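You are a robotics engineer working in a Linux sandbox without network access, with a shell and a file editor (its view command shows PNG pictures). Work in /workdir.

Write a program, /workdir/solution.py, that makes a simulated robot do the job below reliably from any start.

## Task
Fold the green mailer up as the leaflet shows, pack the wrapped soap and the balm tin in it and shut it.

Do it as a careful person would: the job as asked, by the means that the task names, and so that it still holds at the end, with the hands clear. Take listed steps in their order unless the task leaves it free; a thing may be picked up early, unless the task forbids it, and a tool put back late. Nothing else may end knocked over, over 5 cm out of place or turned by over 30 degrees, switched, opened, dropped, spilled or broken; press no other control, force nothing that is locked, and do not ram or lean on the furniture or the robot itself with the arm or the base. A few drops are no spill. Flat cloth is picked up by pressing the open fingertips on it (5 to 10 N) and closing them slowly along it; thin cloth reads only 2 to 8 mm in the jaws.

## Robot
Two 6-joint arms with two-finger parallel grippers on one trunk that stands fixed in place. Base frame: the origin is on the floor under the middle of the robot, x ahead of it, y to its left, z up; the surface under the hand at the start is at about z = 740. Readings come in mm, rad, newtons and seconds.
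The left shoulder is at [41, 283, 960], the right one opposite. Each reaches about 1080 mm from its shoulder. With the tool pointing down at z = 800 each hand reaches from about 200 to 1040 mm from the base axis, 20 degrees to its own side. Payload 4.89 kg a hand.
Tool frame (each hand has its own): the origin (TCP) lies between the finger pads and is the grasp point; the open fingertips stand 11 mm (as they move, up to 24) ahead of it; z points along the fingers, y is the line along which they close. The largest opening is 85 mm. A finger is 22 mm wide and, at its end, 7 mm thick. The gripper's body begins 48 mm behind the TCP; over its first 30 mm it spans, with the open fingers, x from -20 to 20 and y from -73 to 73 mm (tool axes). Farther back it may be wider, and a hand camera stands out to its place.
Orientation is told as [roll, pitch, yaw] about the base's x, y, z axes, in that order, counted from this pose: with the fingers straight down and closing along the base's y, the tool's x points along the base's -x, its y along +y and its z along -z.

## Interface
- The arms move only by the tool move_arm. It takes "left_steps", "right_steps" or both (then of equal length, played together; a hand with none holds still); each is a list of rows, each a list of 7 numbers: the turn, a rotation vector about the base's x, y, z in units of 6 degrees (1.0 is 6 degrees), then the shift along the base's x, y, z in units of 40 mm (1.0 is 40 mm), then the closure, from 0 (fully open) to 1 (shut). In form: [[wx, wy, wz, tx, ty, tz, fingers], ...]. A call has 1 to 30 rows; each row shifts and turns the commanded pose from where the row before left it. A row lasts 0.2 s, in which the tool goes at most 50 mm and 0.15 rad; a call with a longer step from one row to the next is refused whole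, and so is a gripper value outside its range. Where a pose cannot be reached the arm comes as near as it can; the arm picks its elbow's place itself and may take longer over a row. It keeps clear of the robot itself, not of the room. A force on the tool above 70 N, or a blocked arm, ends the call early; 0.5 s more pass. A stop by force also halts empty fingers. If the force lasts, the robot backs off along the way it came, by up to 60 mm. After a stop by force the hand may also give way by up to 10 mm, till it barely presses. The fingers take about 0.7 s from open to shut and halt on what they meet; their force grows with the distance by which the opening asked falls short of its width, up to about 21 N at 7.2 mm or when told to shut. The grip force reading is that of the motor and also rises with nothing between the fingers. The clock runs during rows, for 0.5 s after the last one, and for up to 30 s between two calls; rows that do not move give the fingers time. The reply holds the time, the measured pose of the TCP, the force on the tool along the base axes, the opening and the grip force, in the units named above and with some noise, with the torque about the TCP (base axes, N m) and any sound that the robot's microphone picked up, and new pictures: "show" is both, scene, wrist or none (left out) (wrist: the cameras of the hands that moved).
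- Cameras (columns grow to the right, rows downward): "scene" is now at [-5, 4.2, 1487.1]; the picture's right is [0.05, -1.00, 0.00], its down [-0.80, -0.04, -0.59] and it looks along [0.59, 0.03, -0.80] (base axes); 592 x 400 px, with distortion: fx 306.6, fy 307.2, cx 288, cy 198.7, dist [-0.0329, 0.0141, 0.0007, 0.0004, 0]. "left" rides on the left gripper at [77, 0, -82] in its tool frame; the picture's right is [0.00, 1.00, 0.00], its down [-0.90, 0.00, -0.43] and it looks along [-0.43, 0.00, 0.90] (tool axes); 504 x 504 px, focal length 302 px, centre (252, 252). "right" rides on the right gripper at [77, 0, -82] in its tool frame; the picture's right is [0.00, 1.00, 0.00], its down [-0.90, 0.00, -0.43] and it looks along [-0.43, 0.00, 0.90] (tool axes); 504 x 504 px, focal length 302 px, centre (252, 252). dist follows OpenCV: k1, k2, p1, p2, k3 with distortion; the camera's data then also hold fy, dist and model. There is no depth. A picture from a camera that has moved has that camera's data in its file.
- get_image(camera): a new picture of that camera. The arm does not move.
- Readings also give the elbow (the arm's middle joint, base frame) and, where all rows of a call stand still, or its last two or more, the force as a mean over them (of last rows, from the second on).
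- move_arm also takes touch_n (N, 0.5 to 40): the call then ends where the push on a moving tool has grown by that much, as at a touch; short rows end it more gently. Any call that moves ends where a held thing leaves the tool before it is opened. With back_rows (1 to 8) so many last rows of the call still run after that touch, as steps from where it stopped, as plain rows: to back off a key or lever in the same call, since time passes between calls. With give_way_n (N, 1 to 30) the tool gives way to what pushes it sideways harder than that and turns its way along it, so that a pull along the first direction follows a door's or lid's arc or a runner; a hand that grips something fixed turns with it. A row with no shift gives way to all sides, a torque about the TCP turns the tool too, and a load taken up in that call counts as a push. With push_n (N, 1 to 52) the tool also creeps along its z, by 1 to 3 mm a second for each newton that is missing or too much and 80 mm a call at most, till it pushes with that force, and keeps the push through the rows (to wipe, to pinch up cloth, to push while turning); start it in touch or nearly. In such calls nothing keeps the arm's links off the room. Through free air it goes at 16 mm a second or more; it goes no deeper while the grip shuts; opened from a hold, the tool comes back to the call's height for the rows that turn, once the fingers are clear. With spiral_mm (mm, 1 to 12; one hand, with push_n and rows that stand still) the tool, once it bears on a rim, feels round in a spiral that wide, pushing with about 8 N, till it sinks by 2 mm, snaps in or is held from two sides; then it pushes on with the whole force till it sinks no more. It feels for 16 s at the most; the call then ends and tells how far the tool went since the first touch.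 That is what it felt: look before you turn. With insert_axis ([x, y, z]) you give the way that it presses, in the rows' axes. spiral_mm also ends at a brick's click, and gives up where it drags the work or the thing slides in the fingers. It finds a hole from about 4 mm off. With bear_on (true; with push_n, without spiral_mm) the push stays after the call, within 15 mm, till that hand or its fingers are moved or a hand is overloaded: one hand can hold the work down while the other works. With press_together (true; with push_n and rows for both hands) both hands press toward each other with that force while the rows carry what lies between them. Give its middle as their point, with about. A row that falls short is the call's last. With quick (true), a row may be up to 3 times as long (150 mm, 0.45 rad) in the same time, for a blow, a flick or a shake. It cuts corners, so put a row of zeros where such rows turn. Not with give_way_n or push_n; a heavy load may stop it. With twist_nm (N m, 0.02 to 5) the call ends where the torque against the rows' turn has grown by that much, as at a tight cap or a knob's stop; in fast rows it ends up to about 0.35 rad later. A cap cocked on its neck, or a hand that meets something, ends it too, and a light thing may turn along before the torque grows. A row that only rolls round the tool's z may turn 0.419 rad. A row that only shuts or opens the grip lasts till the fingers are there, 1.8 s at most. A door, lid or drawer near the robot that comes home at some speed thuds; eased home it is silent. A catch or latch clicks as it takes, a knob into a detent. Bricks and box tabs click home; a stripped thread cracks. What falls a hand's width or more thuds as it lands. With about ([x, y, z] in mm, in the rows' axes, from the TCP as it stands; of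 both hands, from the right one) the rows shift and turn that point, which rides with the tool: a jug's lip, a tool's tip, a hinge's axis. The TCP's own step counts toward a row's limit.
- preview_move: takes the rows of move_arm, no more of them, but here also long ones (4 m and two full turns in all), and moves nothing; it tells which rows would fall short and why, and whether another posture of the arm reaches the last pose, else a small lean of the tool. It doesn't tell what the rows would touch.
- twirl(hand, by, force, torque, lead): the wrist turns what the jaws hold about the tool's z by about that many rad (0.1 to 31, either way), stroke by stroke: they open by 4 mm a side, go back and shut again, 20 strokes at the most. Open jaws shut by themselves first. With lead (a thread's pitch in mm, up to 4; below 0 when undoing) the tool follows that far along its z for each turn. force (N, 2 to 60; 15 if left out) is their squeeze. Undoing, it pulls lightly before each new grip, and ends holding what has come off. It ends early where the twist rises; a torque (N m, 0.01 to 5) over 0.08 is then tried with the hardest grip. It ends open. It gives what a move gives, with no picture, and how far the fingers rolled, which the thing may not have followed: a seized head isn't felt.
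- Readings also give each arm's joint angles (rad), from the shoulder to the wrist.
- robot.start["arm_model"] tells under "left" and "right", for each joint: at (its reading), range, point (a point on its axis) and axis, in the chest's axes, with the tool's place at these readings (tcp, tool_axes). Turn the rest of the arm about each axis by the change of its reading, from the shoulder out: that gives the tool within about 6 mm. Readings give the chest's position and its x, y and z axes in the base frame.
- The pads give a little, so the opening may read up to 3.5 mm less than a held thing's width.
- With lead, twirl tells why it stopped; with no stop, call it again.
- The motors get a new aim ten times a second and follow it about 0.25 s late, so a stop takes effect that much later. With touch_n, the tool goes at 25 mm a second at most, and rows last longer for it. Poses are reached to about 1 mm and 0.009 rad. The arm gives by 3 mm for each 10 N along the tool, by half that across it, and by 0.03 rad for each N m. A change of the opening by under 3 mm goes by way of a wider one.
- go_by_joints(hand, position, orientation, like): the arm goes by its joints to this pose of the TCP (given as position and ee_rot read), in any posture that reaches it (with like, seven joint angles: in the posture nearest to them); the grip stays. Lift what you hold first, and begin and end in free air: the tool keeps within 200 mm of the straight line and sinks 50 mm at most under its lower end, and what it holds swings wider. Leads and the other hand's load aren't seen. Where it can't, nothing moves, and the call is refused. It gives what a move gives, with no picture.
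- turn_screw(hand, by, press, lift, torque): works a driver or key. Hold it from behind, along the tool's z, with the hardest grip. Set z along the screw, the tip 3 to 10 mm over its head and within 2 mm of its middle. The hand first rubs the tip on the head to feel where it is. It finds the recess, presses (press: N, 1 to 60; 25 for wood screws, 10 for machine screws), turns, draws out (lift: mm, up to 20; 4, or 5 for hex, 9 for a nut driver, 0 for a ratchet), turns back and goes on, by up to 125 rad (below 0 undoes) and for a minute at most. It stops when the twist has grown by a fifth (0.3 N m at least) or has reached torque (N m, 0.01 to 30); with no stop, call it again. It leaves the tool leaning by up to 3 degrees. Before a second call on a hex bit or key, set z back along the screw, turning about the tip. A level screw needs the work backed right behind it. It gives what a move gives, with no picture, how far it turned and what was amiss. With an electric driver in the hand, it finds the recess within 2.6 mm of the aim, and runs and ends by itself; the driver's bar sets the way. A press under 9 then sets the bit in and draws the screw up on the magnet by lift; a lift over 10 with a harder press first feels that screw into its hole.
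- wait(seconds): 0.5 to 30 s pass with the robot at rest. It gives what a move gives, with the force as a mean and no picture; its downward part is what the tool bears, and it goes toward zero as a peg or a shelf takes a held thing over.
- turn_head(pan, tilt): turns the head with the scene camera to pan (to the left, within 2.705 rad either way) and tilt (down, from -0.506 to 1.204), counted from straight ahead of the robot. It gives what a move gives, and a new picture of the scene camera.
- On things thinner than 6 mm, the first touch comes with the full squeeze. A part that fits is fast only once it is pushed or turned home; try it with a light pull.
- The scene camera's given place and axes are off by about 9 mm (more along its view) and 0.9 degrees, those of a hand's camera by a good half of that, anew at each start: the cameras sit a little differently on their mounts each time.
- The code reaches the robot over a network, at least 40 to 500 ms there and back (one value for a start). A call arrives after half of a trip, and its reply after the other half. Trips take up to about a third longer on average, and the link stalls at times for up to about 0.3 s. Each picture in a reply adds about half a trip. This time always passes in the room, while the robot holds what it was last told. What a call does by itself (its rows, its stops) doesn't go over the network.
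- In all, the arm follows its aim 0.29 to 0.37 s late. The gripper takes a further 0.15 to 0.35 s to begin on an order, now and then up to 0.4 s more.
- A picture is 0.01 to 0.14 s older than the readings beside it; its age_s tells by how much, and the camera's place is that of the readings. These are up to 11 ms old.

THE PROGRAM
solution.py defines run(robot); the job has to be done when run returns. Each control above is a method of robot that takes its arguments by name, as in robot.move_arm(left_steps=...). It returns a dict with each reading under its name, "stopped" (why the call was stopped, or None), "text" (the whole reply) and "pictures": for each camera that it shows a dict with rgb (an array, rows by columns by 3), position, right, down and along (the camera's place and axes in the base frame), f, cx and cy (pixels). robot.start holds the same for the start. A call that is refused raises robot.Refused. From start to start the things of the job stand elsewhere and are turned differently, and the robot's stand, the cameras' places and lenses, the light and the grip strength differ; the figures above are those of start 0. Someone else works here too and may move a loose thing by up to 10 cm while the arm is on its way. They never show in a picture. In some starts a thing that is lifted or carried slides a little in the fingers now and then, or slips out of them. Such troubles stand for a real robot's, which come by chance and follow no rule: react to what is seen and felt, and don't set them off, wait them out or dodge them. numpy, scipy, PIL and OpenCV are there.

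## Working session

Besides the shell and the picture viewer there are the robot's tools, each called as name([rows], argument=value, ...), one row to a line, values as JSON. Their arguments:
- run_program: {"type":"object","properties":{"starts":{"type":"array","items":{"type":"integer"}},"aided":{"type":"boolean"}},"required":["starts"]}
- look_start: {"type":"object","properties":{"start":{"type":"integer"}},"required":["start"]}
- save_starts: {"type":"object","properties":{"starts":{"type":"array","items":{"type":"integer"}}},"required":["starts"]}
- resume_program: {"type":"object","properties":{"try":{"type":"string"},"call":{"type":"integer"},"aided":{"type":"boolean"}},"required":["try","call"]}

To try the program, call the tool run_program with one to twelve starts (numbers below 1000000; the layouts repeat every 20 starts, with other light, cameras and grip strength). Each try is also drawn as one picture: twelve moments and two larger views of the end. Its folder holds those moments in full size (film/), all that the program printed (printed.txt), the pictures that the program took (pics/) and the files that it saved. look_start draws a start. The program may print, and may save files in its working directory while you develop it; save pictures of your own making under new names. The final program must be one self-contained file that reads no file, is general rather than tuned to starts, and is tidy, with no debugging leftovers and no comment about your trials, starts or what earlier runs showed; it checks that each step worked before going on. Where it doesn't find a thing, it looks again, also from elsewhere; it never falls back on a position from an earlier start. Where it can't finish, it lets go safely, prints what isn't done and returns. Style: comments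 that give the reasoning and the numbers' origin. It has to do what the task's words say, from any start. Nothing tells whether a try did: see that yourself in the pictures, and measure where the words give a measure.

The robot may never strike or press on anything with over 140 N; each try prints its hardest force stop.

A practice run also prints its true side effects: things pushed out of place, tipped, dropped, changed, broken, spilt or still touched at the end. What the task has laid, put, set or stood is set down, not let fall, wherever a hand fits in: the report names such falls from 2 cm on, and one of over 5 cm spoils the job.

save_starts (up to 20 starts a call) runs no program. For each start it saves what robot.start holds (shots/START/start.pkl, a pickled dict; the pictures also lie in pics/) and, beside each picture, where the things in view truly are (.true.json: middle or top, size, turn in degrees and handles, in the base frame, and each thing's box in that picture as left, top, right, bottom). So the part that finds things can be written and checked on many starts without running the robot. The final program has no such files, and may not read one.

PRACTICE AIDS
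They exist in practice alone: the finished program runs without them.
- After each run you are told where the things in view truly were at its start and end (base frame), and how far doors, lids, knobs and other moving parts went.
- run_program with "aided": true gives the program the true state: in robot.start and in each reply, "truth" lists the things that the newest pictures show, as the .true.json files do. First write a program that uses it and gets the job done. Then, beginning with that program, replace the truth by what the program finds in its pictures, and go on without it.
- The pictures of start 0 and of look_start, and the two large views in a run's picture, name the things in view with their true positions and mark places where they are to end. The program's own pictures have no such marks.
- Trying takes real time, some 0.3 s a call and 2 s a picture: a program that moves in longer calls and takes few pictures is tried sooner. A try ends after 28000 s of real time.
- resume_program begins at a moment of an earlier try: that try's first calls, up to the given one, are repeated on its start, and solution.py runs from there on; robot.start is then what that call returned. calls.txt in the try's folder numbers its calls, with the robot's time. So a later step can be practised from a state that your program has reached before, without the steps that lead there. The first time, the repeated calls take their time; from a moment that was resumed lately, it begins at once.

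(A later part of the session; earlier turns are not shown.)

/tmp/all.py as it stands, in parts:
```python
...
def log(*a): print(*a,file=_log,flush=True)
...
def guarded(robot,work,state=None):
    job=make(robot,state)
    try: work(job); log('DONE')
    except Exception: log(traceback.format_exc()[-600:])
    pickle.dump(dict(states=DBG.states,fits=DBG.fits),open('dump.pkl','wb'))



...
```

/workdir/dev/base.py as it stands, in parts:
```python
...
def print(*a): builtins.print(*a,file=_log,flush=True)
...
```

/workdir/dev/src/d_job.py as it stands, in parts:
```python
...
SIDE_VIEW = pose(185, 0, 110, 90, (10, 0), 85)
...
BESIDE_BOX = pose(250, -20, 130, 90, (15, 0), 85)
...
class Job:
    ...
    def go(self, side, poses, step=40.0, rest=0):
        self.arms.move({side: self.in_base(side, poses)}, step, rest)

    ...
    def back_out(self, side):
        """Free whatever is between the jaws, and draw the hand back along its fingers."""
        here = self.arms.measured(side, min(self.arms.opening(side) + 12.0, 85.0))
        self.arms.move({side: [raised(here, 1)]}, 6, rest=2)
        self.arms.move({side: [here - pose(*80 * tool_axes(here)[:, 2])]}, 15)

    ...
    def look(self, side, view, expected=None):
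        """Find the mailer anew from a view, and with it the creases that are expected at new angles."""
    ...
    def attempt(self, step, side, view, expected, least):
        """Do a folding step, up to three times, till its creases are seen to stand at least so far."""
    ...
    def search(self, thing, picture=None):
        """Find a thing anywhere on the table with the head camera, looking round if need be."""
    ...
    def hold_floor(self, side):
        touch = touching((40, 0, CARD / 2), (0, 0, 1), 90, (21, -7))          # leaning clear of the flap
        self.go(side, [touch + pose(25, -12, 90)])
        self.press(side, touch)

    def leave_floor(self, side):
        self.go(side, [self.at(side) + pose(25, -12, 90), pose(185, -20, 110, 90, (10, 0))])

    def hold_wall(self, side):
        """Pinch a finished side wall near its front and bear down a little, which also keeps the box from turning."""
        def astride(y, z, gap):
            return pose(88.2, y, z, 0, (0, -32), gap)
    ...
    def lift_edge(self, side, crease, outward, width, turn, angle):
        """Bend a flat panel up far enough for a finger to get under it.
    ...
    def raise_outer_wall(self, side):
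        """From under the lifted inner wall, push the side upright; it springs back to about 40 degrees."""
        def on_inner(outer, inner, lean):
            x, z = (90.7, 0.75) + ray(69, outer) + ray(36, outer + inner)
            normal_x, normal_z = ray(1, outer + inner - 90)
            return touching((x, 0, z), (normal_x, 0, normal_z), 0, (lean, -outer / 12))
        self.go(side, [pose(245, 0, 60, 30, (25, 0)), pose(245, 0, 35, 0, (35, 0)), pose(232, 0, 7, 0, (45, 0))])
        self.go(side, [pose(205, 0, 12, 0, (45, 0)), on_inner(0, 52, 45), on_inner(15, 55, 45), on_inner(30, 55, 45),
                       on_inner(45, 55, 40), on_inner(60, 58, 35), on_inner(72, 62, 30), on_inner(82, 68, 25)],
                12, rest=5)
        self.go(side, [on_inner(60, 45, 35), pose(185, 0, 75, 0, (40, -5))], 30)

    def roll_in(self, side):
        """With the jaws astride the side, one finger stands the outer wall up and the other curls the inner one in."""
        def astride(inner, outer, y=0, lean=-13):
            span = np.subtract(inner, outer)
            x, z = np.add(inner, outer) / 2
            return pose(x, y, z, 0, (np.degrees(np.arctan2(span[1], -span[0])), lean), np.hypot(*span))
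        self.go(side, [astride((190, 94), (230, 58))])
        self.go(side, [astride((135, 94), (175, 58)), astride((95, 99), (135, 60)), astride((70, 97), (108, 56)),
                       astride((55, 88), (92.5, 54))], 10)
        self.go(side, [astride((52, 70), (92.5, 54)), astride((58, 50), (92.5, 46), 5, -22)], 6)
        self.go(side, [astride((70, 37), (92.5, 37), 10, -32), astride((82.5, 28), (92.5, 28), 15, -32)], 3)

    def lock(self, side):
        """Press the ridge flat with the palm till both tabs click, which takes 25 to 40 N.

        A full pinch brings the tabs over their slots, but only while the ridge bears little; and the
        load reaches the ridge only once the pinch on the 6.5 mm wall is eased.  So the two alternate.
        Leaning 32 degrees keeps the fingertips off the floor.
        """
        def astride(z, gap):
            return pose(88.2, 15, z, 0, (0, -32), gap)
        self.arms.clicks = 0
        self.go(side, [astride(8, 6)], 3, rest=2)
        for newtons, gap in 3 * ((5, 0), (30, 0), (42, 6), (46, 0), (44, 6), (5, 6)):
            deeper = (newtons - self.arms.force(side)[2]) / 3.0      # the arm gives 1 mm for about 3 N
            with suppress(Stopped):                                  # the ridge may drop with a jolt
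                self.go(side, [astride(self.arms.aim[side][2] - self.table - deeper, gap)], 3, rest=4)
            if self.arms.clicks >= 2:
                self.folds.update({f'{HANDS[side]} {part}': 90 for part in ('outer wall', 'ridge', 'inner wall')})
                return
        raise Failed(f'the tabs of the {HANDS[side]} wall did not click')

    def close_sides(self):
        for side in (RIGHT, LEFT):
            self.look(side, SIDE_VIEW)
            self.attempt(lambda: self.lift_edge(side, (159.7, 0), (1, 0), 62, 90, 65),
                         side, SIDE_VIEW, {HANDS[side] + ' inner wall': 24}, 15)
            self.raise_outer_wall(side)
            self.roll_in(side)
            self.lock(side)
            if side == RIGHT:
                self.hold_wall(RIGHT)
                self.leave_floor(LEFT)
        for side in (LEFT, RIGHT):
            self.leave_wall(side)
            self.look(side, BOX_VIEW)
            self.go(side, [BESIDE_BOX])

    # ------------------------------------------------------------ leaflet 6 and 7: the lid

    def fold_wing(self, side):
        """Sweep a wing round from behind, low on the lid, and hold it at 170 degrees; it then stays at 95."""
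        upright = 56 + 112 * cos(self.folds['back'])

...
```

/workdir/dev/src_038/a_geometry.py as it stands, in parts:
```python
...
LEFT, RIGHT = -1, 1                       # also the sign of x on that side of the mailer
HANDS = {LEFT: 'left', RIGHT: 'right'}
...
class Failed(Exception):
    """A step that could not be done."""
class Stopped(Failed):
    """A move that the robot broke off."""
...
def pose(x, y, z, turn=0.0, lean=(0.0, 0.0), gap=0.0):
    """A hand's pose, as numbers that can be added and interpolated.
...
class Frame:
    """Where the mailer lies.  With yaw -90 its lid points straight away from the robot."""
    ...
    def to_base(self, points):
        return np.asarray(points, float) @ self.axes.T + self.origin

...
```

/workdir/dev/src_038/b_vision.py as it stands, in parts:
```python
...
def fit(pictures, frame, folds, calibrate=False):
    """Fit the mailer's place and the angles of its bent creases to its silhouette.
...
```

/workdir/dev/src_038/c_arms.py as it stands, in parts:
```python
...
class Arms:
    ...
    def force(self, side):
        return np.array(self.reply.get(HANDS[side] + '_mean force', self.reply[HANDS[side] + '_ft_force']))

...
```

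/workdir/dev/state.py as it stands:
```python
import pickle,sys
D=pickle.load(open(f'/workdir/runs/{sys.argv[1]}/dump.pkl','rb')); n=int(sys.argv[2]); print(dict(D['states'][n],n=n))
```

```bash
cd /workdir; cat > /tmp/st.py <<'E'
import glob,re
for d in sorted(glob.glob('runs/029_*')+glob.glob('runs/038_*')+glob.glob('runs/028_*')):
    L=open(d+'/log.txt').read().split('\n'); out=[]; fit=None; cur={}; prev=''
    k=0
    for l in L:
        if 'FIT' in l:
            m=re.search(r'err\[(.*?)\]',l); fit=m and m.group(1)
        if l.startswith('#'):
            for a,b in re.findall(r' (\w+)=(-?\d+)',l): cur[a]=int(b)
            name=l.split()[2]
            if name=='roll_in:':
                k=k+1 if prev==name else 1
                s='l' if cur.get('lo',0)>10 else 'r'
                if k==3:
                    b=re.search(r'box\[(.*?)\]',l)
                    out.append(f"{s}: fit[{fit}] box[{b.group(1) if b else ''}] o={cur[s+'o']} e={cur[s+'fe']},{cur[s+'be']} F={cur['F']} B={cur['B']}".ljust(72))
            prev=name
    print(d[5:].ljust(13),*out)
E
python3 /tmp/st.py
```

```text
028_start1   
028_start13   r: fit[-0.1,-0.8,-0.3] box[] o=88 e=95,89 F=87 B=80                     
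028_start18   r: fit[-0.6,0.1,0.2] box[] o=90 e=93,92 F=87 B=88                        l: fit[0.7,-1.5,0.3] box[] o=90 e=91,92 F=87 B=88                       
028_start19   r: fit[-0.7,-0.7,0.7] box[] o=86 e=91,90 F=87 B=90                       l: fit[0.4,-0.3,-0.0] box[] o=89 e=92,91 F=87 B=90                      
028_start3    r: fit[-1.5,-1.8,0.1] box[-1,-2,0,0,0] o=87 e=90,91 F=87 B=89            l: fit[-0.2,1.6,0.6] box[0,2,0,1,0] o=90 e=93,91 F=87 B=89              
028_start4    r: fit[-0.8,0.3,0.6] box[] o=86 e=91,92 F=87 B=89                        l: fit[-0.0,-0.1,-0.1] box[] o=90 e=93,92 F=87 B=89                     
028_start5    r: fit[0.5,-0.3,0.4] box[] o=90 e=94,90 F=87 B=82                        l: fit[-0.3,0.5,-0.1] box[] o=90 e=92,92 F=87 B=84                      
028_start8    r: fit[0.6,-0.1,0.2] box[] o=90 e=94,89 F=87 B=82                        l: fit[-0.0,0.5,0.5] box[] o=90 e=93,92 F=87 B=84                       
029_start20   r: fit[-0.0,0.9,-0.4] box[] o=90 e=93,96 F=87 B=89                       l: fit[-1.1,-0.3,-0.4] box[] o=90 e=94,90 F=87 B=89                     
029_start21   r: fit[-0.8,1.0,-0.1] box[] o=90 e=93,90 F=86 B=89                       l: fit[0.1,-0.0,0.0] box[] o=90 e=92,92 F=86 B=89                       
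029_start27   r: fit[0.8,0.5,-0.4] box[] o=90 e=94,95 F=87 B=89                        l: fit[1.0,2.6,0.3] box[0,3,0,0,0] o=88 e=93,90 F=87 B=89               
029_start29  
029_start30   r: fit[-1.0,0.9,-0.2] box[] o=87 e=92,91 F=87 B=88                       l: fit[0.2,0.6,0.2] box[] o=90 e=92,92 F=87 B=88                        
029_start31   r: fit[-0.6,1.1,-0.5] box[] o=86 e=91,89 F=87 B=89                       l: fit[0.6,-0.0,-0.3] box[] o=88 e=92,92 F=87 B=89                      
029_start33   r: fit[0.2,-1.2,0.2] box[] o=88 e=93,92 F=87 B=88                        l: fit[0.5,-0.6,-0.7] box[] o=88 e=91,89 F=87 B=88                      
029_start34   r: fit[-1.0,-0.4,0.2] box[] o=90 e=92,92 F=87 B=88                       l: fit[0.2,0.1,0.7] box[] o=87 e=93,90 F=87 B=88                        
029_start35   r: fit[-0.0,-0.0,0.2] box[] o=86 e=91,92 F=87 B=88                       l: fit[0.5,0.3,0.2] box[] o=90 e=92,91 F=87 B=88                        
029_start36   r: fit[-0.5,0.3,-0.2] box[-2,0,0,0,0] o=90 e=92,93 F=86 B=88             l: fit[-1.5,-0.1,-0.0] box[] o=90 e=91,91 F=86 B=88                     
029_start37   r: fit[-0.5,0.7,0.0] box[] o=89 e=95,90 F=87 B=89                        l: fit[0.5,1.3,0.0] box[] o=90 e=93,91 F=87 B=89                        
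029_start66   r: fit[-1.3,-0.8,0.4] box[] o=86 e=89,90 F=87 B=89                       l: fit[0.4,1.0,0.8] box[-1,2,0,0,0] o=90 e=92,91 F=87 B=89              
038_start301  r: fit[0.6,0.3,-0.2] box[] o=90 e=94,91 F=85 B=89                        l: fit[0.9,-0.6,-0.3] box[1,-2,0,0,0] o=88 e=91,92 F=85 B=89            
038_start306  r: fit[-0.2,-1.0,-0.3] box[] o=89 e=91,93 F=84 B=88                      l: fit[-0.6,0.9,0.3] box[-2,1,0,0,0] o=92 e=108,119 F=84 B=86           
038_start307  r: fit[-0.5,-0.5,0.2] box[] o=88 e=92,91 F=84 B=89                       l: fit[-0.1,-0.7,-0.2] box[] o=88 e=93,91 F=84 B=89                     
038_start310  r: fit[-0.4,0.3,-0.3] box[] o=88 e=92,91 F=86 B=89                       l: fit[0.1,-0.6,-0.5] box[] o=88 e=91,90 F=84 B=89                      
038_start311  r: fit[-1.0,-0.8,-0.2] box[] o=90 e=93,90 F=84 B=88                      l: fit[1.4,0.6,0.2] box[] o=87 e=90,90 F=84 B=88                        
038_start312  r: fit[-0.3,0.1,0.5] box[] o=86 e=89,90 F=86 B=89                        l: fit[-1.4,-0.1,-0.1] box[] o=90 e=92,91 F=86 B=89                     
038_start314  r: fit[-0.2,-0.6,0.6] box[] o=87 e=89,90 F=86 B=89                       l: fit[-1.2,0.6,-0.2] box[] o=90 e=92,92 F=86 B=89                      
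038_start315  r: fit[-1.0,-0.1,-0.2] box[] o=90 e=91,93 F=84 B=88                      l: fit[-0.6,-0.5,0.2] box[] o=91 e=101,114 F=84 B=88                    
038_start317  r: fit[-0.6,-0.0,0.3] box[-7,0,0,0,0] o=90 e=91,90 F=82 B=88             l: fit[0.6,-0.9,-0.4] box[] o=90 e=91,90 F=84 B=86                      
038_start332  r: fit[1.1,0.6,0.1] box[] o=90 e=92,92 F=84 B=88                         l: fit[0.9,-1.3,-0.4] box[] o=90 e=92,91 F=84 B=88                      
```

```bash
cd /workdir; grep -n "" runs/038_start317/log.txt | grep -E "#1(5[5-9]|6[0-9]|7[0-9]) |FIT2[1-3]|!!" | cut -d: -f2- | cut -c1-150 | head -40; grep -h right_long runs/029_*/log.txt runs/038_*/log.txt | grep "Rf.*F=\|box" | cut -c1-100
```

```text
  !! stopped in row 6 (right hand): the force on the tool changed by as much as was asked; the commanded pose now lies on the row's lin
  !! stopped in row 5 (right hand): the force on the tool changed by as much as was asked; the commanded pose now lies on the row's lin
#155 t323 right_long_walls: Lf[0,-4,24] 
#156 t325 right_long_walls: Lf[-1,-4,24] B=88
#157 t327 right_long_walls: Lf[0,-2,23] 
#158 t331 right_long_walls: Lf[0,-3,23] 
#159 t333 right_long_walls: Lf[-1,4,23] Rf[2,-6,1] box[-3,5,0,3,0] F=84
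#160 t335 right_long_walls: Lf[-5,2,24] box[-3,5,0,3,0] F=82
#161 t339 look: Lf[-4,2,23] box[-3,5,0,3,0] 
  FIT21 n=275 moved[-1.1,4.7;2.7] err[-1.8,-0.1,0.4] B=87 0.3s
#164 t341 lift_edge: Lf[-3,2,24] box[-2,0,0,0,0] 
#165 t344 lift_edge: Lf[-4,2,24] Rf[4,0,2] box[-2,0,0,0,0] 
#166 t346 lift_edge: Lf[-3,3,24] Rf[2,0,3] box[-2,0,0,0,0] rt=12 ri=51
#167 t347 lift_edge: Lf[-4,2,23] box[-2,0,0,0,0] rt=-0 ri=21
#168 t349 look: Lf[-2,0,24] box[-2,0,0,0,0] 
  FIT22 n=279 moved[-1.2,-0.0;0.0] err[-0.6,-0.0,0.3] T=54 ri=21 0.3s
#171 t354 raise_outer_wall: Lf[-1,1,23] 
#172 t360 raise_outer_wall: Lf[-7,-1,24] box[-7,0,0,0,0] ro=62 rt=12 ri=75
#173 t362 raise_outer_wall: Lf[-7,-2,25] box[-7,0,0,0,0] ro=28 rt=1 ri=38
#174 t364 roll_in: Lf[-6,-1,24] box[-7,0,0,0,0] 
#175 t368 roll_in: Lf[-7,-1,24] Rf[2,2,4] box[-7,0,0,0,0] ro=78 rt=6 ri=77 AIMr[2,-1,3,0,0,0,5]
#176 t370 roll_in: Lf[-6,0,23] Rf[0,1,7] box[-7,0,0,0,0] ro=90 rt=10 ri=127 AIMr[4,-2,3,0,0,0,5]
#177 t374 roll_in: Lf[0,2,6] Rf[-3,-2,4] box[-5,1,0,0,0] B=86 rt=52 AIMr[1,-1,2,0,0,0,10]
  !! stopped in row 10 (right hand): the held thing left the tool
#178 t375 roll_in:  box[3,2,0,0,0] rt=48 ri=125 AIMl[1,-1,11,0,0,0,0]
  !! stopped in row 2 (right hand): the held thing left the tool
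#179 t378 roll_in: Lf[-2,-1,21] Rf[4,1,3] box[3,2,0,0,0] 
  !! heard: click, click
  FIT23 n=389 moved[-0.3,1.6;0.1] err[0.8,-0.8,0.3] ri=89(93) ro=86(90) rt=83(87) 0.3s
  !! stopped in row 10 (left hand): the held thing left the tool
  !! heard: click, click
  !! stopped in row 23 (right hand): the force on the tool changed by as much as was asked; the commanded pose now lies on the row's li
  !! stopped in row 21 (left hand): the force on the tool changed by as much as was asked; the commanded pose now lies on the row's lin
#173 t362 right_long_walls: Lf[-1,1,20] Rf[1,-4,1] box[0,2,0,1,0] F=91
#174 t364 right_long_walls: Lf[-2,0,20] box[0,2,0,1,0] F=87
#155 t346 right_long_walls: Lf[2,-2,21] box[-1,2,0,0,0] 
#156 t349 right_long_walls: Lf[0,-2,21] box[-1,2,0,0,0] B=89
#157 t351 right_long_walls: Lf[0,-1,21] box[-1,2,0,0,0] 
#158 t355 right_long_walls: Lf[0,-1,21] box[-1,2,0,0,0] 
#159 t357 right_long_walls: Lf[0,-1,21] Rf[1,-2,-0] box[-1,2,0,0,0] F=91
#160 t359 right_long_walls: Lf[0,-2,21] box[-1,2,0,0,0] F=86
#152 t310 right_long_walls: Lf[-2,0,19] Rf[0,-3,0] F=91
#145 t302 right_long_walls: Lf[-2,-2,24] Rf[0,-3,0] F=92
#159 t324 right_long_walls: Lf[-2,1,24] Rf[2,-5,0] F=92
#166 t341 right_long_walls: Lf[-1,0,22] Rf[1,-5,1] F=92
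#159 t344 right_long_walls: Lf[0,2,19] Rf[1,-4,1] box[-1,3,0,2,0] F=91
#160 t346 right_long_walls: Lf[-2,0,18] box[-1,3,0,2,0] F=87
#166 t355 right_long_walls: Lf[-3,-1,20] Rf[0,-3,1] F=92
#159 t323 right_long_walls: Lf[-1,-1,20] Rf[0,-3,0] F=90
#176 t371 right_long_walls: Lf[1,-2,20] Rf[0,-2,-0] F=91
#169 t382 right_long_walls: Lf[1,-2,20] box[0,2,0,-1,0] 
#170 t385 right_long_walls: Lf[0,-2,20] box[0,2,0,-1,0] B=89
#171 t387 right_long_walls: Lf[0,-2,20] box[0,2,0,-1,0] 
#172 t391 right_long_walls: Lf[0,-2,20] box[0,2,0,-1,0] 
#173 t393 right_long_walls: Lf[-1,2,20] Rf[0,-4,0] box[0,4,0,1,0] F=85
#174 t395 right_long_walls: Lf[-1,-1,21] box[0,4,0,1,0] 
#168 t339 right_long_walls: Lf[-2,5,21] Rf[2,-6,-0] box[-2,5,0,3,0] F=85
#169 t341 right_long_walls: Lf[-3,3,20] box[-2,5,0,3,0] F=84
#152 t335 right_long_walls: Lf[-2,3,21] Rf[2,-6,1] box[-2,4,0,2,0] F=86
#153 t337 right_long_walls: Lf[-5,3,21] box[-2,4,0,2,0] F=84
#145 t302 right_long_walls: Lf[-1,3,22] Rf[2,-5,0] box[-2,3,0,2,0] F=86
#146 t303 right_long_walls: Lf[-3,0,23] box[-2,3,0,2,0] 
#161 t314 right_long_walls: Lf[-1,4,22] Rf[2,-5,0] box[-1,3,0,1,0] F=85
#162 t316 right_long_walls: Lf[-2,1,21] box[-1,3,0,2,0] F=84
#159 t332 right_long_walls: Lf[-1,4,17] Rf[1,-5,0] box[-2,3,0,3,0] F=86
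#160 t333 right_long_walls: Lf[-3,3,18] box[-2,3,0,3,0] 
#173 t369 right_long_walls: Lf[-1,3,19] Rf[2,-5,-0] box[-1,3,0,2,0] F=86
#174 t371 right_long_walls: Lf[-2,0,19] box[-1,3,0,2,0] 
#168 t352 right_long_walls: Lf[-1,3,17] Rf[2,-5,0] box[-2,3,0,2,0] F=86
#169 t354 right_long_walls: Lf[-2,3,17] box[-2,3,0,2,0] 
#159 t333 right_long_walls: Lf[-1,4,23] Rf[2,-6,1] box[-3,5,0,3,0] F=84
#160 t335 right_long_walls: Lf[-5,2,24] box[-3,5,0,3,0] F=82
#159 t390 right_long_walls: Lf[-1,4,19] Rf[2,-5,1] box[-2,4,0,3,0] F=86
#160 t392 right_long_walls: Lf[-3,3,19] box[-2,4,0,3,0] F=84
```

```bash
cd /workdir; cat > /tmp/st2.py <<'E'
import glob,re,sys
for d in sorted(sum([glob.glob(f'runs/{n}_*') for n in sys.argv[1:]],[])):
    L=open(d+'/log.txt').read().split('\n'); out=[]; fit=None; cur={}; prev=''; peak={}
    k=0
    for l in L:
        if l.startswith('#'):
            name=l.split()[2]
            if name=='raise_outer_wall:' and prev!=name: s='l' if cur.get('ro',0)>10 else 'r'; a0=cur[s+'i']; p=peak[s+'i']
            for a,b in re.findall(r' (\w+)=(-?\d+)',l): cur[a]=int(b); peak[a]=max(peak.get(a,0),int(b))
            if name=='raise_outer_wall:':
                k=k+1 if prev==name else 1
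                if k==2:
                    b=re.search(r'box\[(.*?)\]',l)
                    out.append(f"{s}: {p}->{a0} box[{b.group(1) if b else ''}] o={cur[s+'o']} i={cur[s+'i']}".ljust(44))
            prev=name
    print(d[5:].ljust(13),*out)
E
python3 /tmp/st2.py 028 029 038
```

```text
028_start1   
028_start13   r: 60->27 box[] o=82 i=56                   
028_start18   r: 60->26 box[] o=85 i=54                    l: 57->25 box[] o=90 i=44                   
028_start19   r: 60->26 box[] o=81 i=56                    l: 55->23 box[] o=88 i=44                   
028_start3    r: 55->24 box[-1,-2,0,0,0] o=83 i=51         l: 48->20 box[1,2,0,1,0] o=65 i=77          
028_start4    r: 54->25 box[] o=82 i=55                    l: 56->24 box[] o=90 i=43                   
028_start5    r: 52->22 box[] o=90 i=41                    l: 52->22 box[] o=90 i=42                   
028_start8    r: 60->26 box[] o=84 i=54                    l: 55->25 box[] o=89 i=45                   
029_start20   r: 61->27 box[] o=81 i=56                    l: 60->26 box[] o=88 i=46                   
029_start21   r: 58->26 box[] o=82 i=55                    l: 56->24 box[] o=89 i=45                   
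029_start27   r: 59->26 box[] o=87 i=50                    l: 61->26 box[1,3,0,0,0] o=80 i=58          
029_start29  
029_start30   r: 56->26 box[] o=79 i=58                    l: 55->25 box[] o=89 i=47                   
029_start31   r: 53->23 box[] o=84 i=49                    l: 48->20 box[] o=90 i=34                   
029_start33   r: 56->25 box[] o=86 i=50                    l: 52->22 box[] o=90 i=41                   
029_start34   r: 57->25 box[] o=83 i=52                    l: 53->24 box[] o=87 i=49                   
029_start35   r: 55->24 box[] o=81 i=55                    l: 51->21 box[] o=90 i=38                   
029_start36   r: 59->26 box[] o=83 i=53                    l: 57->27 box[] o=85 i=54                   
029_start37   r: 59->26 box[] o=82 i=55                    l: 55->25 box[] o=89 i=44                   
029_start66   r: 51->22 box[] o=84 i=49                    l: 54->24 box[-1,2,0,1,0] o=88 i=46         
038_start301  r: 55->24 box[] o=88 i=46                    l: 55->25 box[] o=89 i=44                   
038_start306  r: 60->27 box[] o=83 i=55                    l: 56->26 box[-2,1,0,0,0] o=85 i=52         
038_start307  r: 56->25 box[] o=86 i=50                    l: 57->27 box[] o=86 i=51                   
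038_start310  r: 56->24 box[] o=82 i=55                    l: 58->25 box[] o=88 i=49                   
038_start311  r: 56->24 box[] o=86 i=51                    l: 50->21 box[] o=90 i=39                   
038_start312  r: 54->23 box[] o=84 i=50                    l: 54->24 box[] o=90 i=43                   
038_start314  r: 54->23 box[] o=87 i=47                    l: 56->24 box[] o=87 i=46                   
038_start315  r: 52->22 box[] o=90 i=40                    l: 60->26 box[-2,0,0,0,0] o=89 i=49         
038_start317  r: 51->21 box[-7,0,0,0,0] o=62 i=75          l: 55->25 box[] o=85 i=51                   
038_start332  r: 58->26 box[] o=82 i=56                    l: 58->26 box[] o=87 i=49                   
```

```bash
cd /workdir; cat dev/sub.py; python3 - <<'E'
p='dev/src/d_job.py'; s=open(p).read()
def sub(a,b):
    global s
    assert s.count(a)==1,(s.count(a),a); s=s.replace(a,b)
sub("90, (21, -7))          # leaning clear of the flap","90, (18, -4))          # clear of both flap and front wall")
sub('''        """From under the lifted inner wall, push the side upright; it springs back to about 40 degrees."""
''','''        """From under the lifted inner wall, push the side upright; it springs back to about 40 degrees.

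        The fingers go in low and steep, so that the step where they widen passes under the edge, 20 mm up.
        """
''')
sub('''        self.go(side, [pose(245, 0, 60, 30, (25, 0)), pose(245, 0, 35, 0, (35, 0)), pose(232, 0, 7, 0, (45, 0))])
        self.go(side, [pose(205, 0, 12, 0, (45, 0)), on_inner(0, 52, 45), on_inner(15, 55, 45), on_inner(30, 55, 45),
                       on_inner(45, 55, 40), on_inner(60, 58, 35), on_inner(72, 62, 30), on_inner(82, 68, 25)],
                12, rest=5)
''','''        self.go(side, [pose(245, 0, 60, 30, (25, 0)), pose(245, 0, 35, 0, (32, 0)), pose(240, 0, 12, 0, (32, 0))])
        under = [pose(x, 0, z, 0, (lean, 0)) for x, z, lean in ((234, 6, 32), (218, 6, 32), (205, 12, 45))]
        up = [on_inner(*at) for at in ((0, 52, 45), (15, 55, 45), (30, 55, 45), (45, 55, 40), (60, 58, 35),
                                       (72, 62, 30), (82, 68, 25))]
        self.go(side, under + up, 12, rest=5)
''')
sub('''        """With the jaws astride the side, one finger stands the outer wall up and the other curls the inner one in."""
''','''        """With the jaws astride the side, one finger stands the outer wall up and the other curls the inner one in.

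        The outer wall stays 3 degrees short of upright till the inner one is past the ears: pressed against
        them it would swing them inward, and the inner wall would come down on their edges.
        """
''')
sub('''astride((70, 97), (108, 56)),
                       astride((55, 88), (92.5, 54))], 10)
        self.go(side, [astride((52, 70), (92.5, 54)), astride((58, 50), (92.5, 46), 5, -22)], 6)
        self.go(side, [astride((70, 37), (92.5, 37), 10, -32), astride''','''astride((72, 97), (110, 56)),
                       astride((57, 88), (95, 54))], 10)
        self.go(side, [astride((54, 70), (95, 54)), astride((60, 50), (95, 46), 5, -22)], 6)
        if self.arms.force(side)[2] > 10:                    # curling alone takes under 3 N
            raise Stopped('the inner wall is caught')
        self.go(side, [astride((71, 37), (93.5, 37), 10, -32), astride''')
sub('''        self.arms.clicks = 0
        self.go(side, [astride(8, 6)], 3, rest=2)''','''        self.go(side, [astride(8, 6)], 3, rest=2)''')
sub('''in 3 * ((5, 0),''','''in 2 * ((5, 0),''')
sub('''            if self.arms.clicks >= 2:
                self.folds.update({f'{HANDS[side]} {part}': 90 for part in ('outer wall', 'ridge', 'inner wall')})
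                return
        raise Failed(f'the tabs of the {HANDS[side]} wall did not click')

    def close_sides(self):
        for side in (RIGHT, LEFT):
            self.look(side, SIDE_VIEW)
            self.attempt(lambda: self.lift_edge(side, (159.7, 0), (1, 0), 62, 90, 65),
                         side, SIDE_VIEW, {HANDS[side] + ' inner wall': 24}, 15)
            self.raise_outer_wall(side)
            self.roll_in(side)
            self.lock(side)
            if side == RIGHT:
                self.hold_wall(RIGHT)
                self.leave_floor(LEFT)
''','''            if self.arms.clicks >= 2:
                return

    def close_side(self, side):
        outer, ridge, inner = (f'{HANDS[side]} {part}' for part in ('outer wall', 'ridge', 'inner wall'))
        self.look(side, SIDE_VIEW)
        self.attempt(lambda: self.lift_edge(side, (159.7, 0), (1, 0), 62, 90, 65), side, SIDE_VIEW, {inner: 24}, 17)
        self.raise_outer_wall(side)
        self.arms.clicks = 0
        for _ in range(3):
            with suppress(Stopped):
                self.roll_in(side)
                self.lock(side)
            if self.arms.clicks >= 2:
                self.folds.update({outer: 90, ridge: 90, inner: 90})
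                return
            self.back_out(side)                              # the side springs back, and is rolled in afresh
            self.look(side, BESIDE_BOX, {outer: 50, inner: 90})
        raise Failed(f'the tabs of the {HANDS[side]} wall did not click')

    def close_sides(self):
        self.close_side(RIGHT)
        self.hold_wall(RIGHT)
        self.leave_floor(LEFT)
        self.close_side(LEFT)
''')
open(p,'w').write(s)
E
awk 'length>120' dev/src/*.py; cat dev/build.sh; cat dev/logs.sh; sed -n '200,212p' runs/038_start306/calls.txt | cut -c1-100
```

```text
"""replace (or append) the methods given on stdin in a file: sub.py file"""
import sys,re
path=sys.argv[1]; s=open(path).read(); new=sys.stdin.read()
for m in re.finditer(r'(?ms)^    def (\w+)\(.*?(?=^    def |\Z)',new):
    body=m.group(0).rstrip()+'\n\n'
    o=re.search(r'(?ms)^    def %s\(.*?(?=^    def |^    @|^    # |^\S|\Z)'%m.group(1),s)
    s=s[:o.start()]+body+s[o.end():] if o else s.rstrip()+'\n\n'+body
open(path,'w').write(s)
cd /workdir; cat dev/src/[a-d]_*.py dev/dbg.py - > solution.py; python3 -m py_compile solution.py; date
cd /workdir; date; n=$(ls runs | tail -1 | cut -d_ -f1); for d in runs/${n}_*; do echo "== $d"; cat $d/log.txt | tail -${1:-100}; tail -3 $d/printed.txt; done
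200 405.8 s move_arm
201 407.9 s move_arm
202 409.1 s move_arm
203 410.6 s move_arm
204 410.7 s get_image
205 410.8 s get_image
206 415.3 s move_arm
207 421.3 s move_arm
208 423.0 s move_arm
209 424.2 s move_arm
210 429.0 s move_arm
211 431.0 s move_arm
212 433.7 s move_arm
```

```bash
cd /workdir; cat > dev/t_side.sh <<'E'
# t_side.sh RUN CALL SIDE DX : close one side from just before raise_outer_wall, believing the box DX mm further to +x
cd /workdir; S=$(python3 dev/state.py $1 $2)
sh dev/build.sh <<EE
def work(job):
    job.box=Frame(*job.box.to_base(($4,0,0)),job.box.yaw)
    look,attempt=job.look,job.attempt
    def skip(*a,**k): job.look=look
    job.look=skip; job.attempt=lambda *a:None
    job.close_side($3)
def run(robot): guarded(robot,work,$S)
EE
E
sh dev/t_side.sh 038_start306 205 LEFT 3
```

```text
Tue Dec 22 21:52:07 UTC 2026
```

resume_program(try="038_start306", call=205, aided=true)

```text
start 306: the program ran to its end; ended at 462 s after 19 calls; force stops 0; side effects: gift box right side is still touched; gift box right inner is still touched; gift box left side is still touched; gift box left roll is still touched; picture: runs/039_start306/film.png
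truly, at the start (base frame, mm): green mailer middle [522.0, -26.0, 741.0], turned -82.0 degrees; wrapped soap middle [431.0, 237.0, 750.0], turned -143.0 degrees; green mailer inside top [526.0, -25.0, 742.0], turned -82.0 degrees; balm tin middle [432.0, -360.0, 749.0], turned -89.0 degrees; leaflet middle [794.0, 360.0, 873.0], turned -108.0 degrees; green mailer left lid wing middle [681.0, 104.0, 741.0], turned to 0.0 degrees (shut 90.0, open 0.0); green mailer left back ear middle [591.0, 98.0, 741.0], turned to 0.0 degrees (shut 90.0, open 0.0); green mailer right inner wall middle [548.0, -215.0, 741.0], turned to 0.0 degrees (shut 90.0, open 0.0); green mailer left inner wall middle [495.0, 163.0, 741.0], turned to 0.0 degrees (shut 90.0, open 0.0); green mailer left wall top middle [500.0, 130.0, 741.0], turned to 0.0 degrees (shut 90.0, open 0.0); green mailer left outer wall middle [504.0, 96.0, 741.0], turned to -0.0 degrees (shut 90.0, open 0.0); green mailer right wall top middle [544.0, -182.0, 741.0], turned to 0.0 degrees (shut 90.0, open 0.0); green mailer lid middle [695.0, -2.0, 741.0], turned to -0.0 degrees (shut 90.0, open 0.0); green mailer tuck flap middle [778.0, 10.0, 741.0], turned to -0.0 degrees (shut 90.0, open 0.0); green mailer back wall middle [609.0, -14.0, 741.0], turned to -0.0 degrees (shut 90.0, open 0.0); green mailer right outer wall middle [539.0, -148.0, 741.0], turned to -0.0 degrees (shut 90.0, open 0.0)
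truly, at the end (base frame, mm): green mailer middle [532.0, -125.0, 741.0], turned -89.0 degrees; green mailer inside top [536.0, -125.0, 742.0], turned -89.0 degrees; green mailer left inner wall middle [530.0, -39.0, 773.0], turned to 89.3 degrees (shut 90.0, open 0.0); green mailer left outer wall middle [530.0, -34.0, 773.0], turned to 90.1 degrees (shut 90.0, open 0.0); green mailer right front ear middle [499.0, -214.0, 774.0], turned to 90.0 degrees (shut 90.0, open 0.0); green mailer left wall top middle [530.0, -36.0, 805.0], turned to 90.1 degrees (shut 90.0, open 0.0); green mailer left front ear middle [496.0, -37.0, 774.0], turned to 90.7 degrees (shut 90.0, open 0.0); green mailer right wall top middle [534.0, -213.0, 805.0], turned to 87.2 degrees (shut 90.0, open 0.0); green mailer right inner wall middle [534.0, -211.0, 774.0], turned to 93.2 degrees (shut 90.0, open 0.0); green mailer right outer wall middle [534.0, -215.0, 773.0], turned to 90.4 degrees (shut 90.0, open 0.0); green mailer right back ear middle [567.0, -212.0, 773.0], turned to 90.0 degrees (shut 90.0, open 0.0); green mailer front wall middle [473.0, -126.0, 772.0], turned to 84.1 degrees (shut 90.0, open 0.0); green mailer back wall middle [590.0, -123.0, 773.0], turned to 85.8 degrees (shut 90.0, open 0.0); green mailer left lid wing middle [593.0, -17.0, 861.0], turned to 0.1 degrees (shut 90.0, open 0.0); green mailer right lid wing middle [598.0, -230.0, 861.0], turned to 0.1 degrees (shut 90.0, open 0.0); green mailer lid middle [596.0, -123.0, 860.0], turned to 0.8 degrees (shut 90.0, open 0.0)
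truly, parts that move: green mailer left lid wing turns from 90 (shut) to 0 (open) degrees: 0 at the start, 0 to 0.2 on the way, 0.1 at the end; green mailer left back ear turns from 90 (shut) to 0 (open) degrees: 0 at the start, -34.2 to 160.2 on the way, 89.7 at the end; green mailer right inner wall turns from 90 (shut) to 0 (open) degrees: 0 at the start, 0 to 128.1 on the way, 93.2 at the end; green mailer left inner wall turns from 90 (shut) to 0 (open) degrees: 0 at the start, -0.1 to 129 on the way, 89.3 at the end; green mailer left wall top turns from 90 (shut) to 0 (open) degrees: 0 at the start, -0.1 to 90.1 on the way, 90.1 at the end; green mailer left outer wall turns from 90 (shut) to 0 (open) degrees: -0 at the start, -1.5 to 92.3 on the way, 90.1 at the end; green mailer right wall top turns from 90 (shut) to 0 (open) degrees: 0 at the start, 0 to 87.5 on the way, 87.2 at the end; green mailer lid turns from 90 (shut) to 0 (open) degrees: -0 at the start, -0 to 5.5 on the way, 0.8 at the end
```

```bash
cd /workdir; sh dev/logs.sh | cut -c1-150
```

```text
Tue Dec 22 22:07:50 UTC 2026
== runs/039_start306
#206 t415 raise_outer_wall: Rf[3,-1,15] box[-2,1,0,0,0] F=84 B=86 rfe=90 rbe=90 li=26 ro=90 rt=87 ri=93
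#207 t421 raise_outer_wall: Rf[2,0,12] box[-3,1,0,0,0] lbe=90 lo=89 lt=9 li=47
#208 t423 raise_outer_wall: Rf[2,2,8] box[-3,1,0,0,0] lo=43 lt=1 li=26
#209 t424 roll_in: Rf[2,0,10] box[-3,1,0,0,0] 
#210 t428 roll_in: Rf[2,1,8] box[-3,1,0,0,0] lbe=92 lo=90 lt=12 li=54
#211 t430 roll_in: Lf[-1,-7,18] Rf[3,3,8] box[-3,1,0,0,0] lbe=121 lo=92 li=99
#212 t432 back_out: Rf[2,0,10] box[-3,1,0,0,0] lbe=90 lo=90 lt=9 li=96
#213 t434 back_out: Rf[2,-1,12] box[-3,1,0,0,0] T=45 lt=1 li=52
#214 t437 look: Rf[2,1,10] box[-3,1,0,0,0] 
  FIT0 n=299 moved[-2.0,0.7;0.5] err[-1.5,0.5,-0.3] F=82 T=58 lbe=90 rbe=91 B=86 lfe=91 rfe=91 ri=94 ro=88 rt=90 lo=48 li=89(52) 0.4s
  FIT1 n=305 moved[-0.0,0.1;0.0] err[-1.5,0.4,-0.3] li=88(52) 0.5s
  FIT2 n=317 moved[0.2,-0.1;0.1] err[-1.7,0.5,-0.4] li=58(52) 0.4s
#217 t444 roll_in: Rf[1,1,9] box[-3,0,0,0,0] lo=50
#218 t448 roll_in: Rf[0,1,8] box[-3,0,0,0,0] lfe=92 lbe=92 lo=90 li=65
#219 t451 roll_in: Rf[1,1,11] box[-2,0,0,0,0] lbe=90 lt=10 li=116
#220 t454 roll_in: Lf[-1,-1,4] Rf[3,-2,10] lfe=90 lt=44 li=129
#221 t456 lock: Lf[-5,0,11] Rf[4,0,7] lt=53 li=125
#222 t458 lock: Lf[-7,1,9] Rf[4,0,7]  AIMl[1,0,2,0,0,-1,7]
#223 t460 lock: Lf[-10,-1,24] Rf[4,1,6] lt=55 AIMl[2,0,9,0,0,0,7]
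#224 t462 lock: Lf[-7,0,30] Rf[4,1,5] lt=90 li=89
  !! heard: click, click
DONE
```

```bash
cd /workdir; python3 - <<'E'
p='dev/src/d_job.py'; s=open(p).read()
def sub(a,b):
    global s
    assert s.count(a)==1,(s.count(a),a); s=s.replace(a,b)
sub("astride((57, 88), (95, 54))","astride((58, 88), (96.5, 54))")
sub("astride((54, 70), (95, 54)), astride((60, 50), (95, 46), 5, -22)","astride((55, 70), (96.5, 54)), astride((61, 50), (96, 46), 5, -22)")
sub("stays 3 degrees short","stays 4 degrees short")
sub("{outer: 50, inner: 90}","{outer: 50, inner: 60}")
open(p,'w').write(s)
E
sh dev/t_side.sh 038_start306 205 LEFT -4.5
```

```text
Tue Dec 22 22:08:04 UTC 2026
```

resume_program(try="038_start306", call=205, aided=true)

```text
start 306: the program ran to its end; ended at 441 s after 10 calls; force stops 0; side effects: gift box right side is still touched; gift box right inner is still touched; gift box left side is still touched; gift box left roll is still touched; gift box left inner is still touched; picture: runs/040_start306/film.png
truly, at the start (base frame, mm): green mailer middle [522.0, -26.0, 741.0], turned -82.0 degrees; wrapped soap middle [431.0, 237.0, 750.0], turned -143.0 degrees; green mailer inside top [526.0, -25.0, 742.0], turned -82.0 degrees; balm tin middle [432.0, -360.0, 749.0], turned -89.0 degrees; leaflet middle [794.0, 360.0, 873.0], turned -108.0 degrees; green mailer left lid wing middle [681.0, 104.0, 741.0], turned to 0.0 degrees (shut 90.0, open 0.0); green mailer left back ear middle [591.0, 98.0, 741.0], turned to 0.0 degrees (shut 90.0, open 0.0); green mailer right inner wall middle [548.0, -215.0, 741.0], turned to 0.0 degrees (shut 90.0, open 0.0); green mailer left inner wall middle [495.0, 163.0, 741.0], turned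 to 0.0 degrees (shut 90.0, open 0.0); green mailer left wall top middle [500.0, 130.0, 741.0], turned to 0.0 degrees (shut 90.0, open 0.0); green mailer left outer wall middle [504.0, 96.0, 741.0], turned to -0.0 degrees (shut 90.0, open 0.0); green mailer right wall top middle [544.0, -182.0, 741.0], turned to 0.0 degrees (shut 90.0, open 0.0); green mailer lid middle [695.0, -2.0, 741.0], turned to -0.0 degrees (shut 90.0, open 0.0); green mailer tuck flap middle [778.0, 10.0, 741.0], turned to -0.0 degrees (shut 90.0, open 0.0); green mailer back wall middle [609.0, -14.0, 741.0], turned to -0.0 degrees (shut 90.0, open 0.0); green mailer right outer wall middle [539.0, -148.0, 741.0], turned to -0.0 degrees (shut 90.0, open 0.0)
truly, at the end (base frame, mm): green mailer middle [531.0, -122.0, 741.0], turned -88.0 degrees; green mailer inside top [535.0, -121.0, 742.0], turned -88.0 degrees; green mailer left outer wall middle [527.0, -31.0, 773.0], turned to 89.6 degrees (shut 90.0, open 0.0); green mailer left inner wall middle [527.0, -35.0, 774.0], turned to 92.4 degrees (shut 90.0, open 0.0); green mailer right front ear middle [499.0, -211.0, 774.0], turned to 89.5 degrees (shut 90.0, open 0.0); green mailer left back ear middle [561.0, -32.0, 773.0], turned to 89.5 degrees (shut 90.0, open 0.0); green mailer left wall top middle [527.0, -33.0, 805.0], turned to 88.0 degrees (shut 90.0, open 0.0); green mailer right wall top middle [534.0, -210.0, 805.0], turned to 87.3 degrees (shut 90.0, open 0.0); green mailer left front ear middle [493.0, -34.0, 774.0], turned to 89.5 degrees (shut 90.0, open 0.0); green mailer right inner wall middle [534.0, -208.0, 774.0], turned to 93.1 degrees (shut 90.0, open 0.0); green mailer right outer wall middle [534.0, -212.0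, 773.0], turned to 89.6 degrees (shut 90.0, open 0.0); green mailer right back ear middle [567.0, -209.0, 773.0], turned to 89.5 degrees (shut 90.0, open 0.0); green mailer front wall middle [471.0, -124.0, 772.0], turned to 84.3 degrees (shut 90.0, open 0.0); green mailer back wall middle [589.0, -119.0, 773.0], turned to 85.9 degrees (shut 90.0, open 0.0); green mailer left lid wing middle [590.0, -13.0, 861.0], turned to 0.1 degrees (shut 90.0, open 0.0); green mailer right lid wing middle [598.0, -226.0, 861.0], turned to 0.1 degrees (shut 90.0, open 0.0)
truly, parts that move: green mailer left lid wing turns from 90 (shut) to 0 (open) degrees: 0 at the start, 0 to 0.1 on the way, 0.1 at the end; green mailer left back ear turns from 90 (shut) to 0 (open) degrees: 0 at the start, 0 to 90.1 on the way, 89.5 at the end; green mailer right inner wall turns from 90 (shut) to 0 (open) degrees: 0 at the start, 0 to 93.1 on the way, 93.1 at the end; green mailer left inner wall turns from 90 (shut) to 0 (open) degrees: 0 at the start, 0 to 128.8 on the way, 92.4 at the end; green mailer left wall top turns from 90 (shut) to 0 (open) degrees: 0 at the start, 0 to 88 on the way, 88 at the end; green mailer left outer wall turns from 90 (shut) to 0 (open) degrees: -0 at the start, -0 to 90.5 on the way, 89.6 at the end; green mailer right wall top turns from 90 (shut) to 0 (open) degrees: 0 at the start, 0 to 87.3 on the way, 87.3 at the end; green mailer lid turns from 90 (shut) to 0 (open) degrees: -0 at the start, -0 to 0.8 on the way, 0.8 at the end
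```

```bash
cd /workdir; sh dev/logs.sh | cut -c1-150
```

```text
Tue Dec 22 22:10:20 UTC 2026
== runs/040_start306
#206 t415 raise_outer_wall: Rf[2,0,13] box[5,1,0,0,0] F=84 B=86 rfe=90 lbe=89 rbe=90 li=26 ro=90 rt=87 ri=93
#207 t422 raise_outer_wall: Rf[2,0,12] box[4,1,0,0,0] lfe=92 lo=78 lt=12 li=59
#208 t424 raise_outer_wall: Rf[3,0,11] box[4,1,0,0,0] lo=38 lt=1 li=30
#209 t425 roll_in: Rf[1,-1,12] box[4,1,0,0,0] 
#210 t430 roll_in: Lf[-2,0,1] Rf[2,0,13] box[4,1,0,0,0] lo=90 lt=10 li=52
#211 t432 roll_in: Rf[2,-1,12] box[4,1,0,0,0] lfe=89 lo=88 li=122
#212 t435 roll_in: Lf[2,0,1] Rf[-1,1,8] box[3,1,0,0,0] lo=90 lt=48 li=129
#213 t437 lock: Lf[3,-2,10] Rf[-1,2,8] box[3,1,0,0,0] lt=86 li=94
#214 t439 lock: Lf[6,0,7] Rf[-2,1,8] box[3,1,0,0,0]  AIMl[1,-2,0,0,0,0,7]
#215 t441 lock: Lf[2,-2,24] Rf[-2,2,8] box[3,1,0,0,0] lt=88 li=92 AIMl[1,-2,8,0,0,1,7]
  !! heard: click, click
DONE
```

```bash
cd /workdir; python3 - <<'E'
p='dev/src/d_job.py'; s=open(p).read()
def sub(a,b):
    global s
    assert s.count(a)==1,(s.count(a),a); s=s.replace(a,b)
sub("astride((71, 37), (93.5, 37), 10, -32), astride((82.5, 28), (92.5, 28), 15, -32)","astride((72, 37), (94.5, 37), 10, -32), astride((84, 28), (94, 28), 15, -32)")
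sub("""        Leaning 32 degrees keeps the fingertips off the floor.
""","""        Leaning 32 degrees keeps the fingertips off the floor; 1.5 mm outward keeps the wall off the ears.
""")
sub("return pose(88.2, 15, z, 0, (0, -32), gap)","return pose(89.7, 15, z, 0, (0, -32), gap)")
open(p,'w').write(s)
E
awk 'length>120' dev/src/*.py; rm -rf dev/src_041; cp -r dev/src dev/src_041
cp /tmp/st2.py dev/; printf 'def run(robot): whole(robot)\n' | sh dev/build.sh
```

```text
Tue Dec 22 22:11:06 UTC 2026
```

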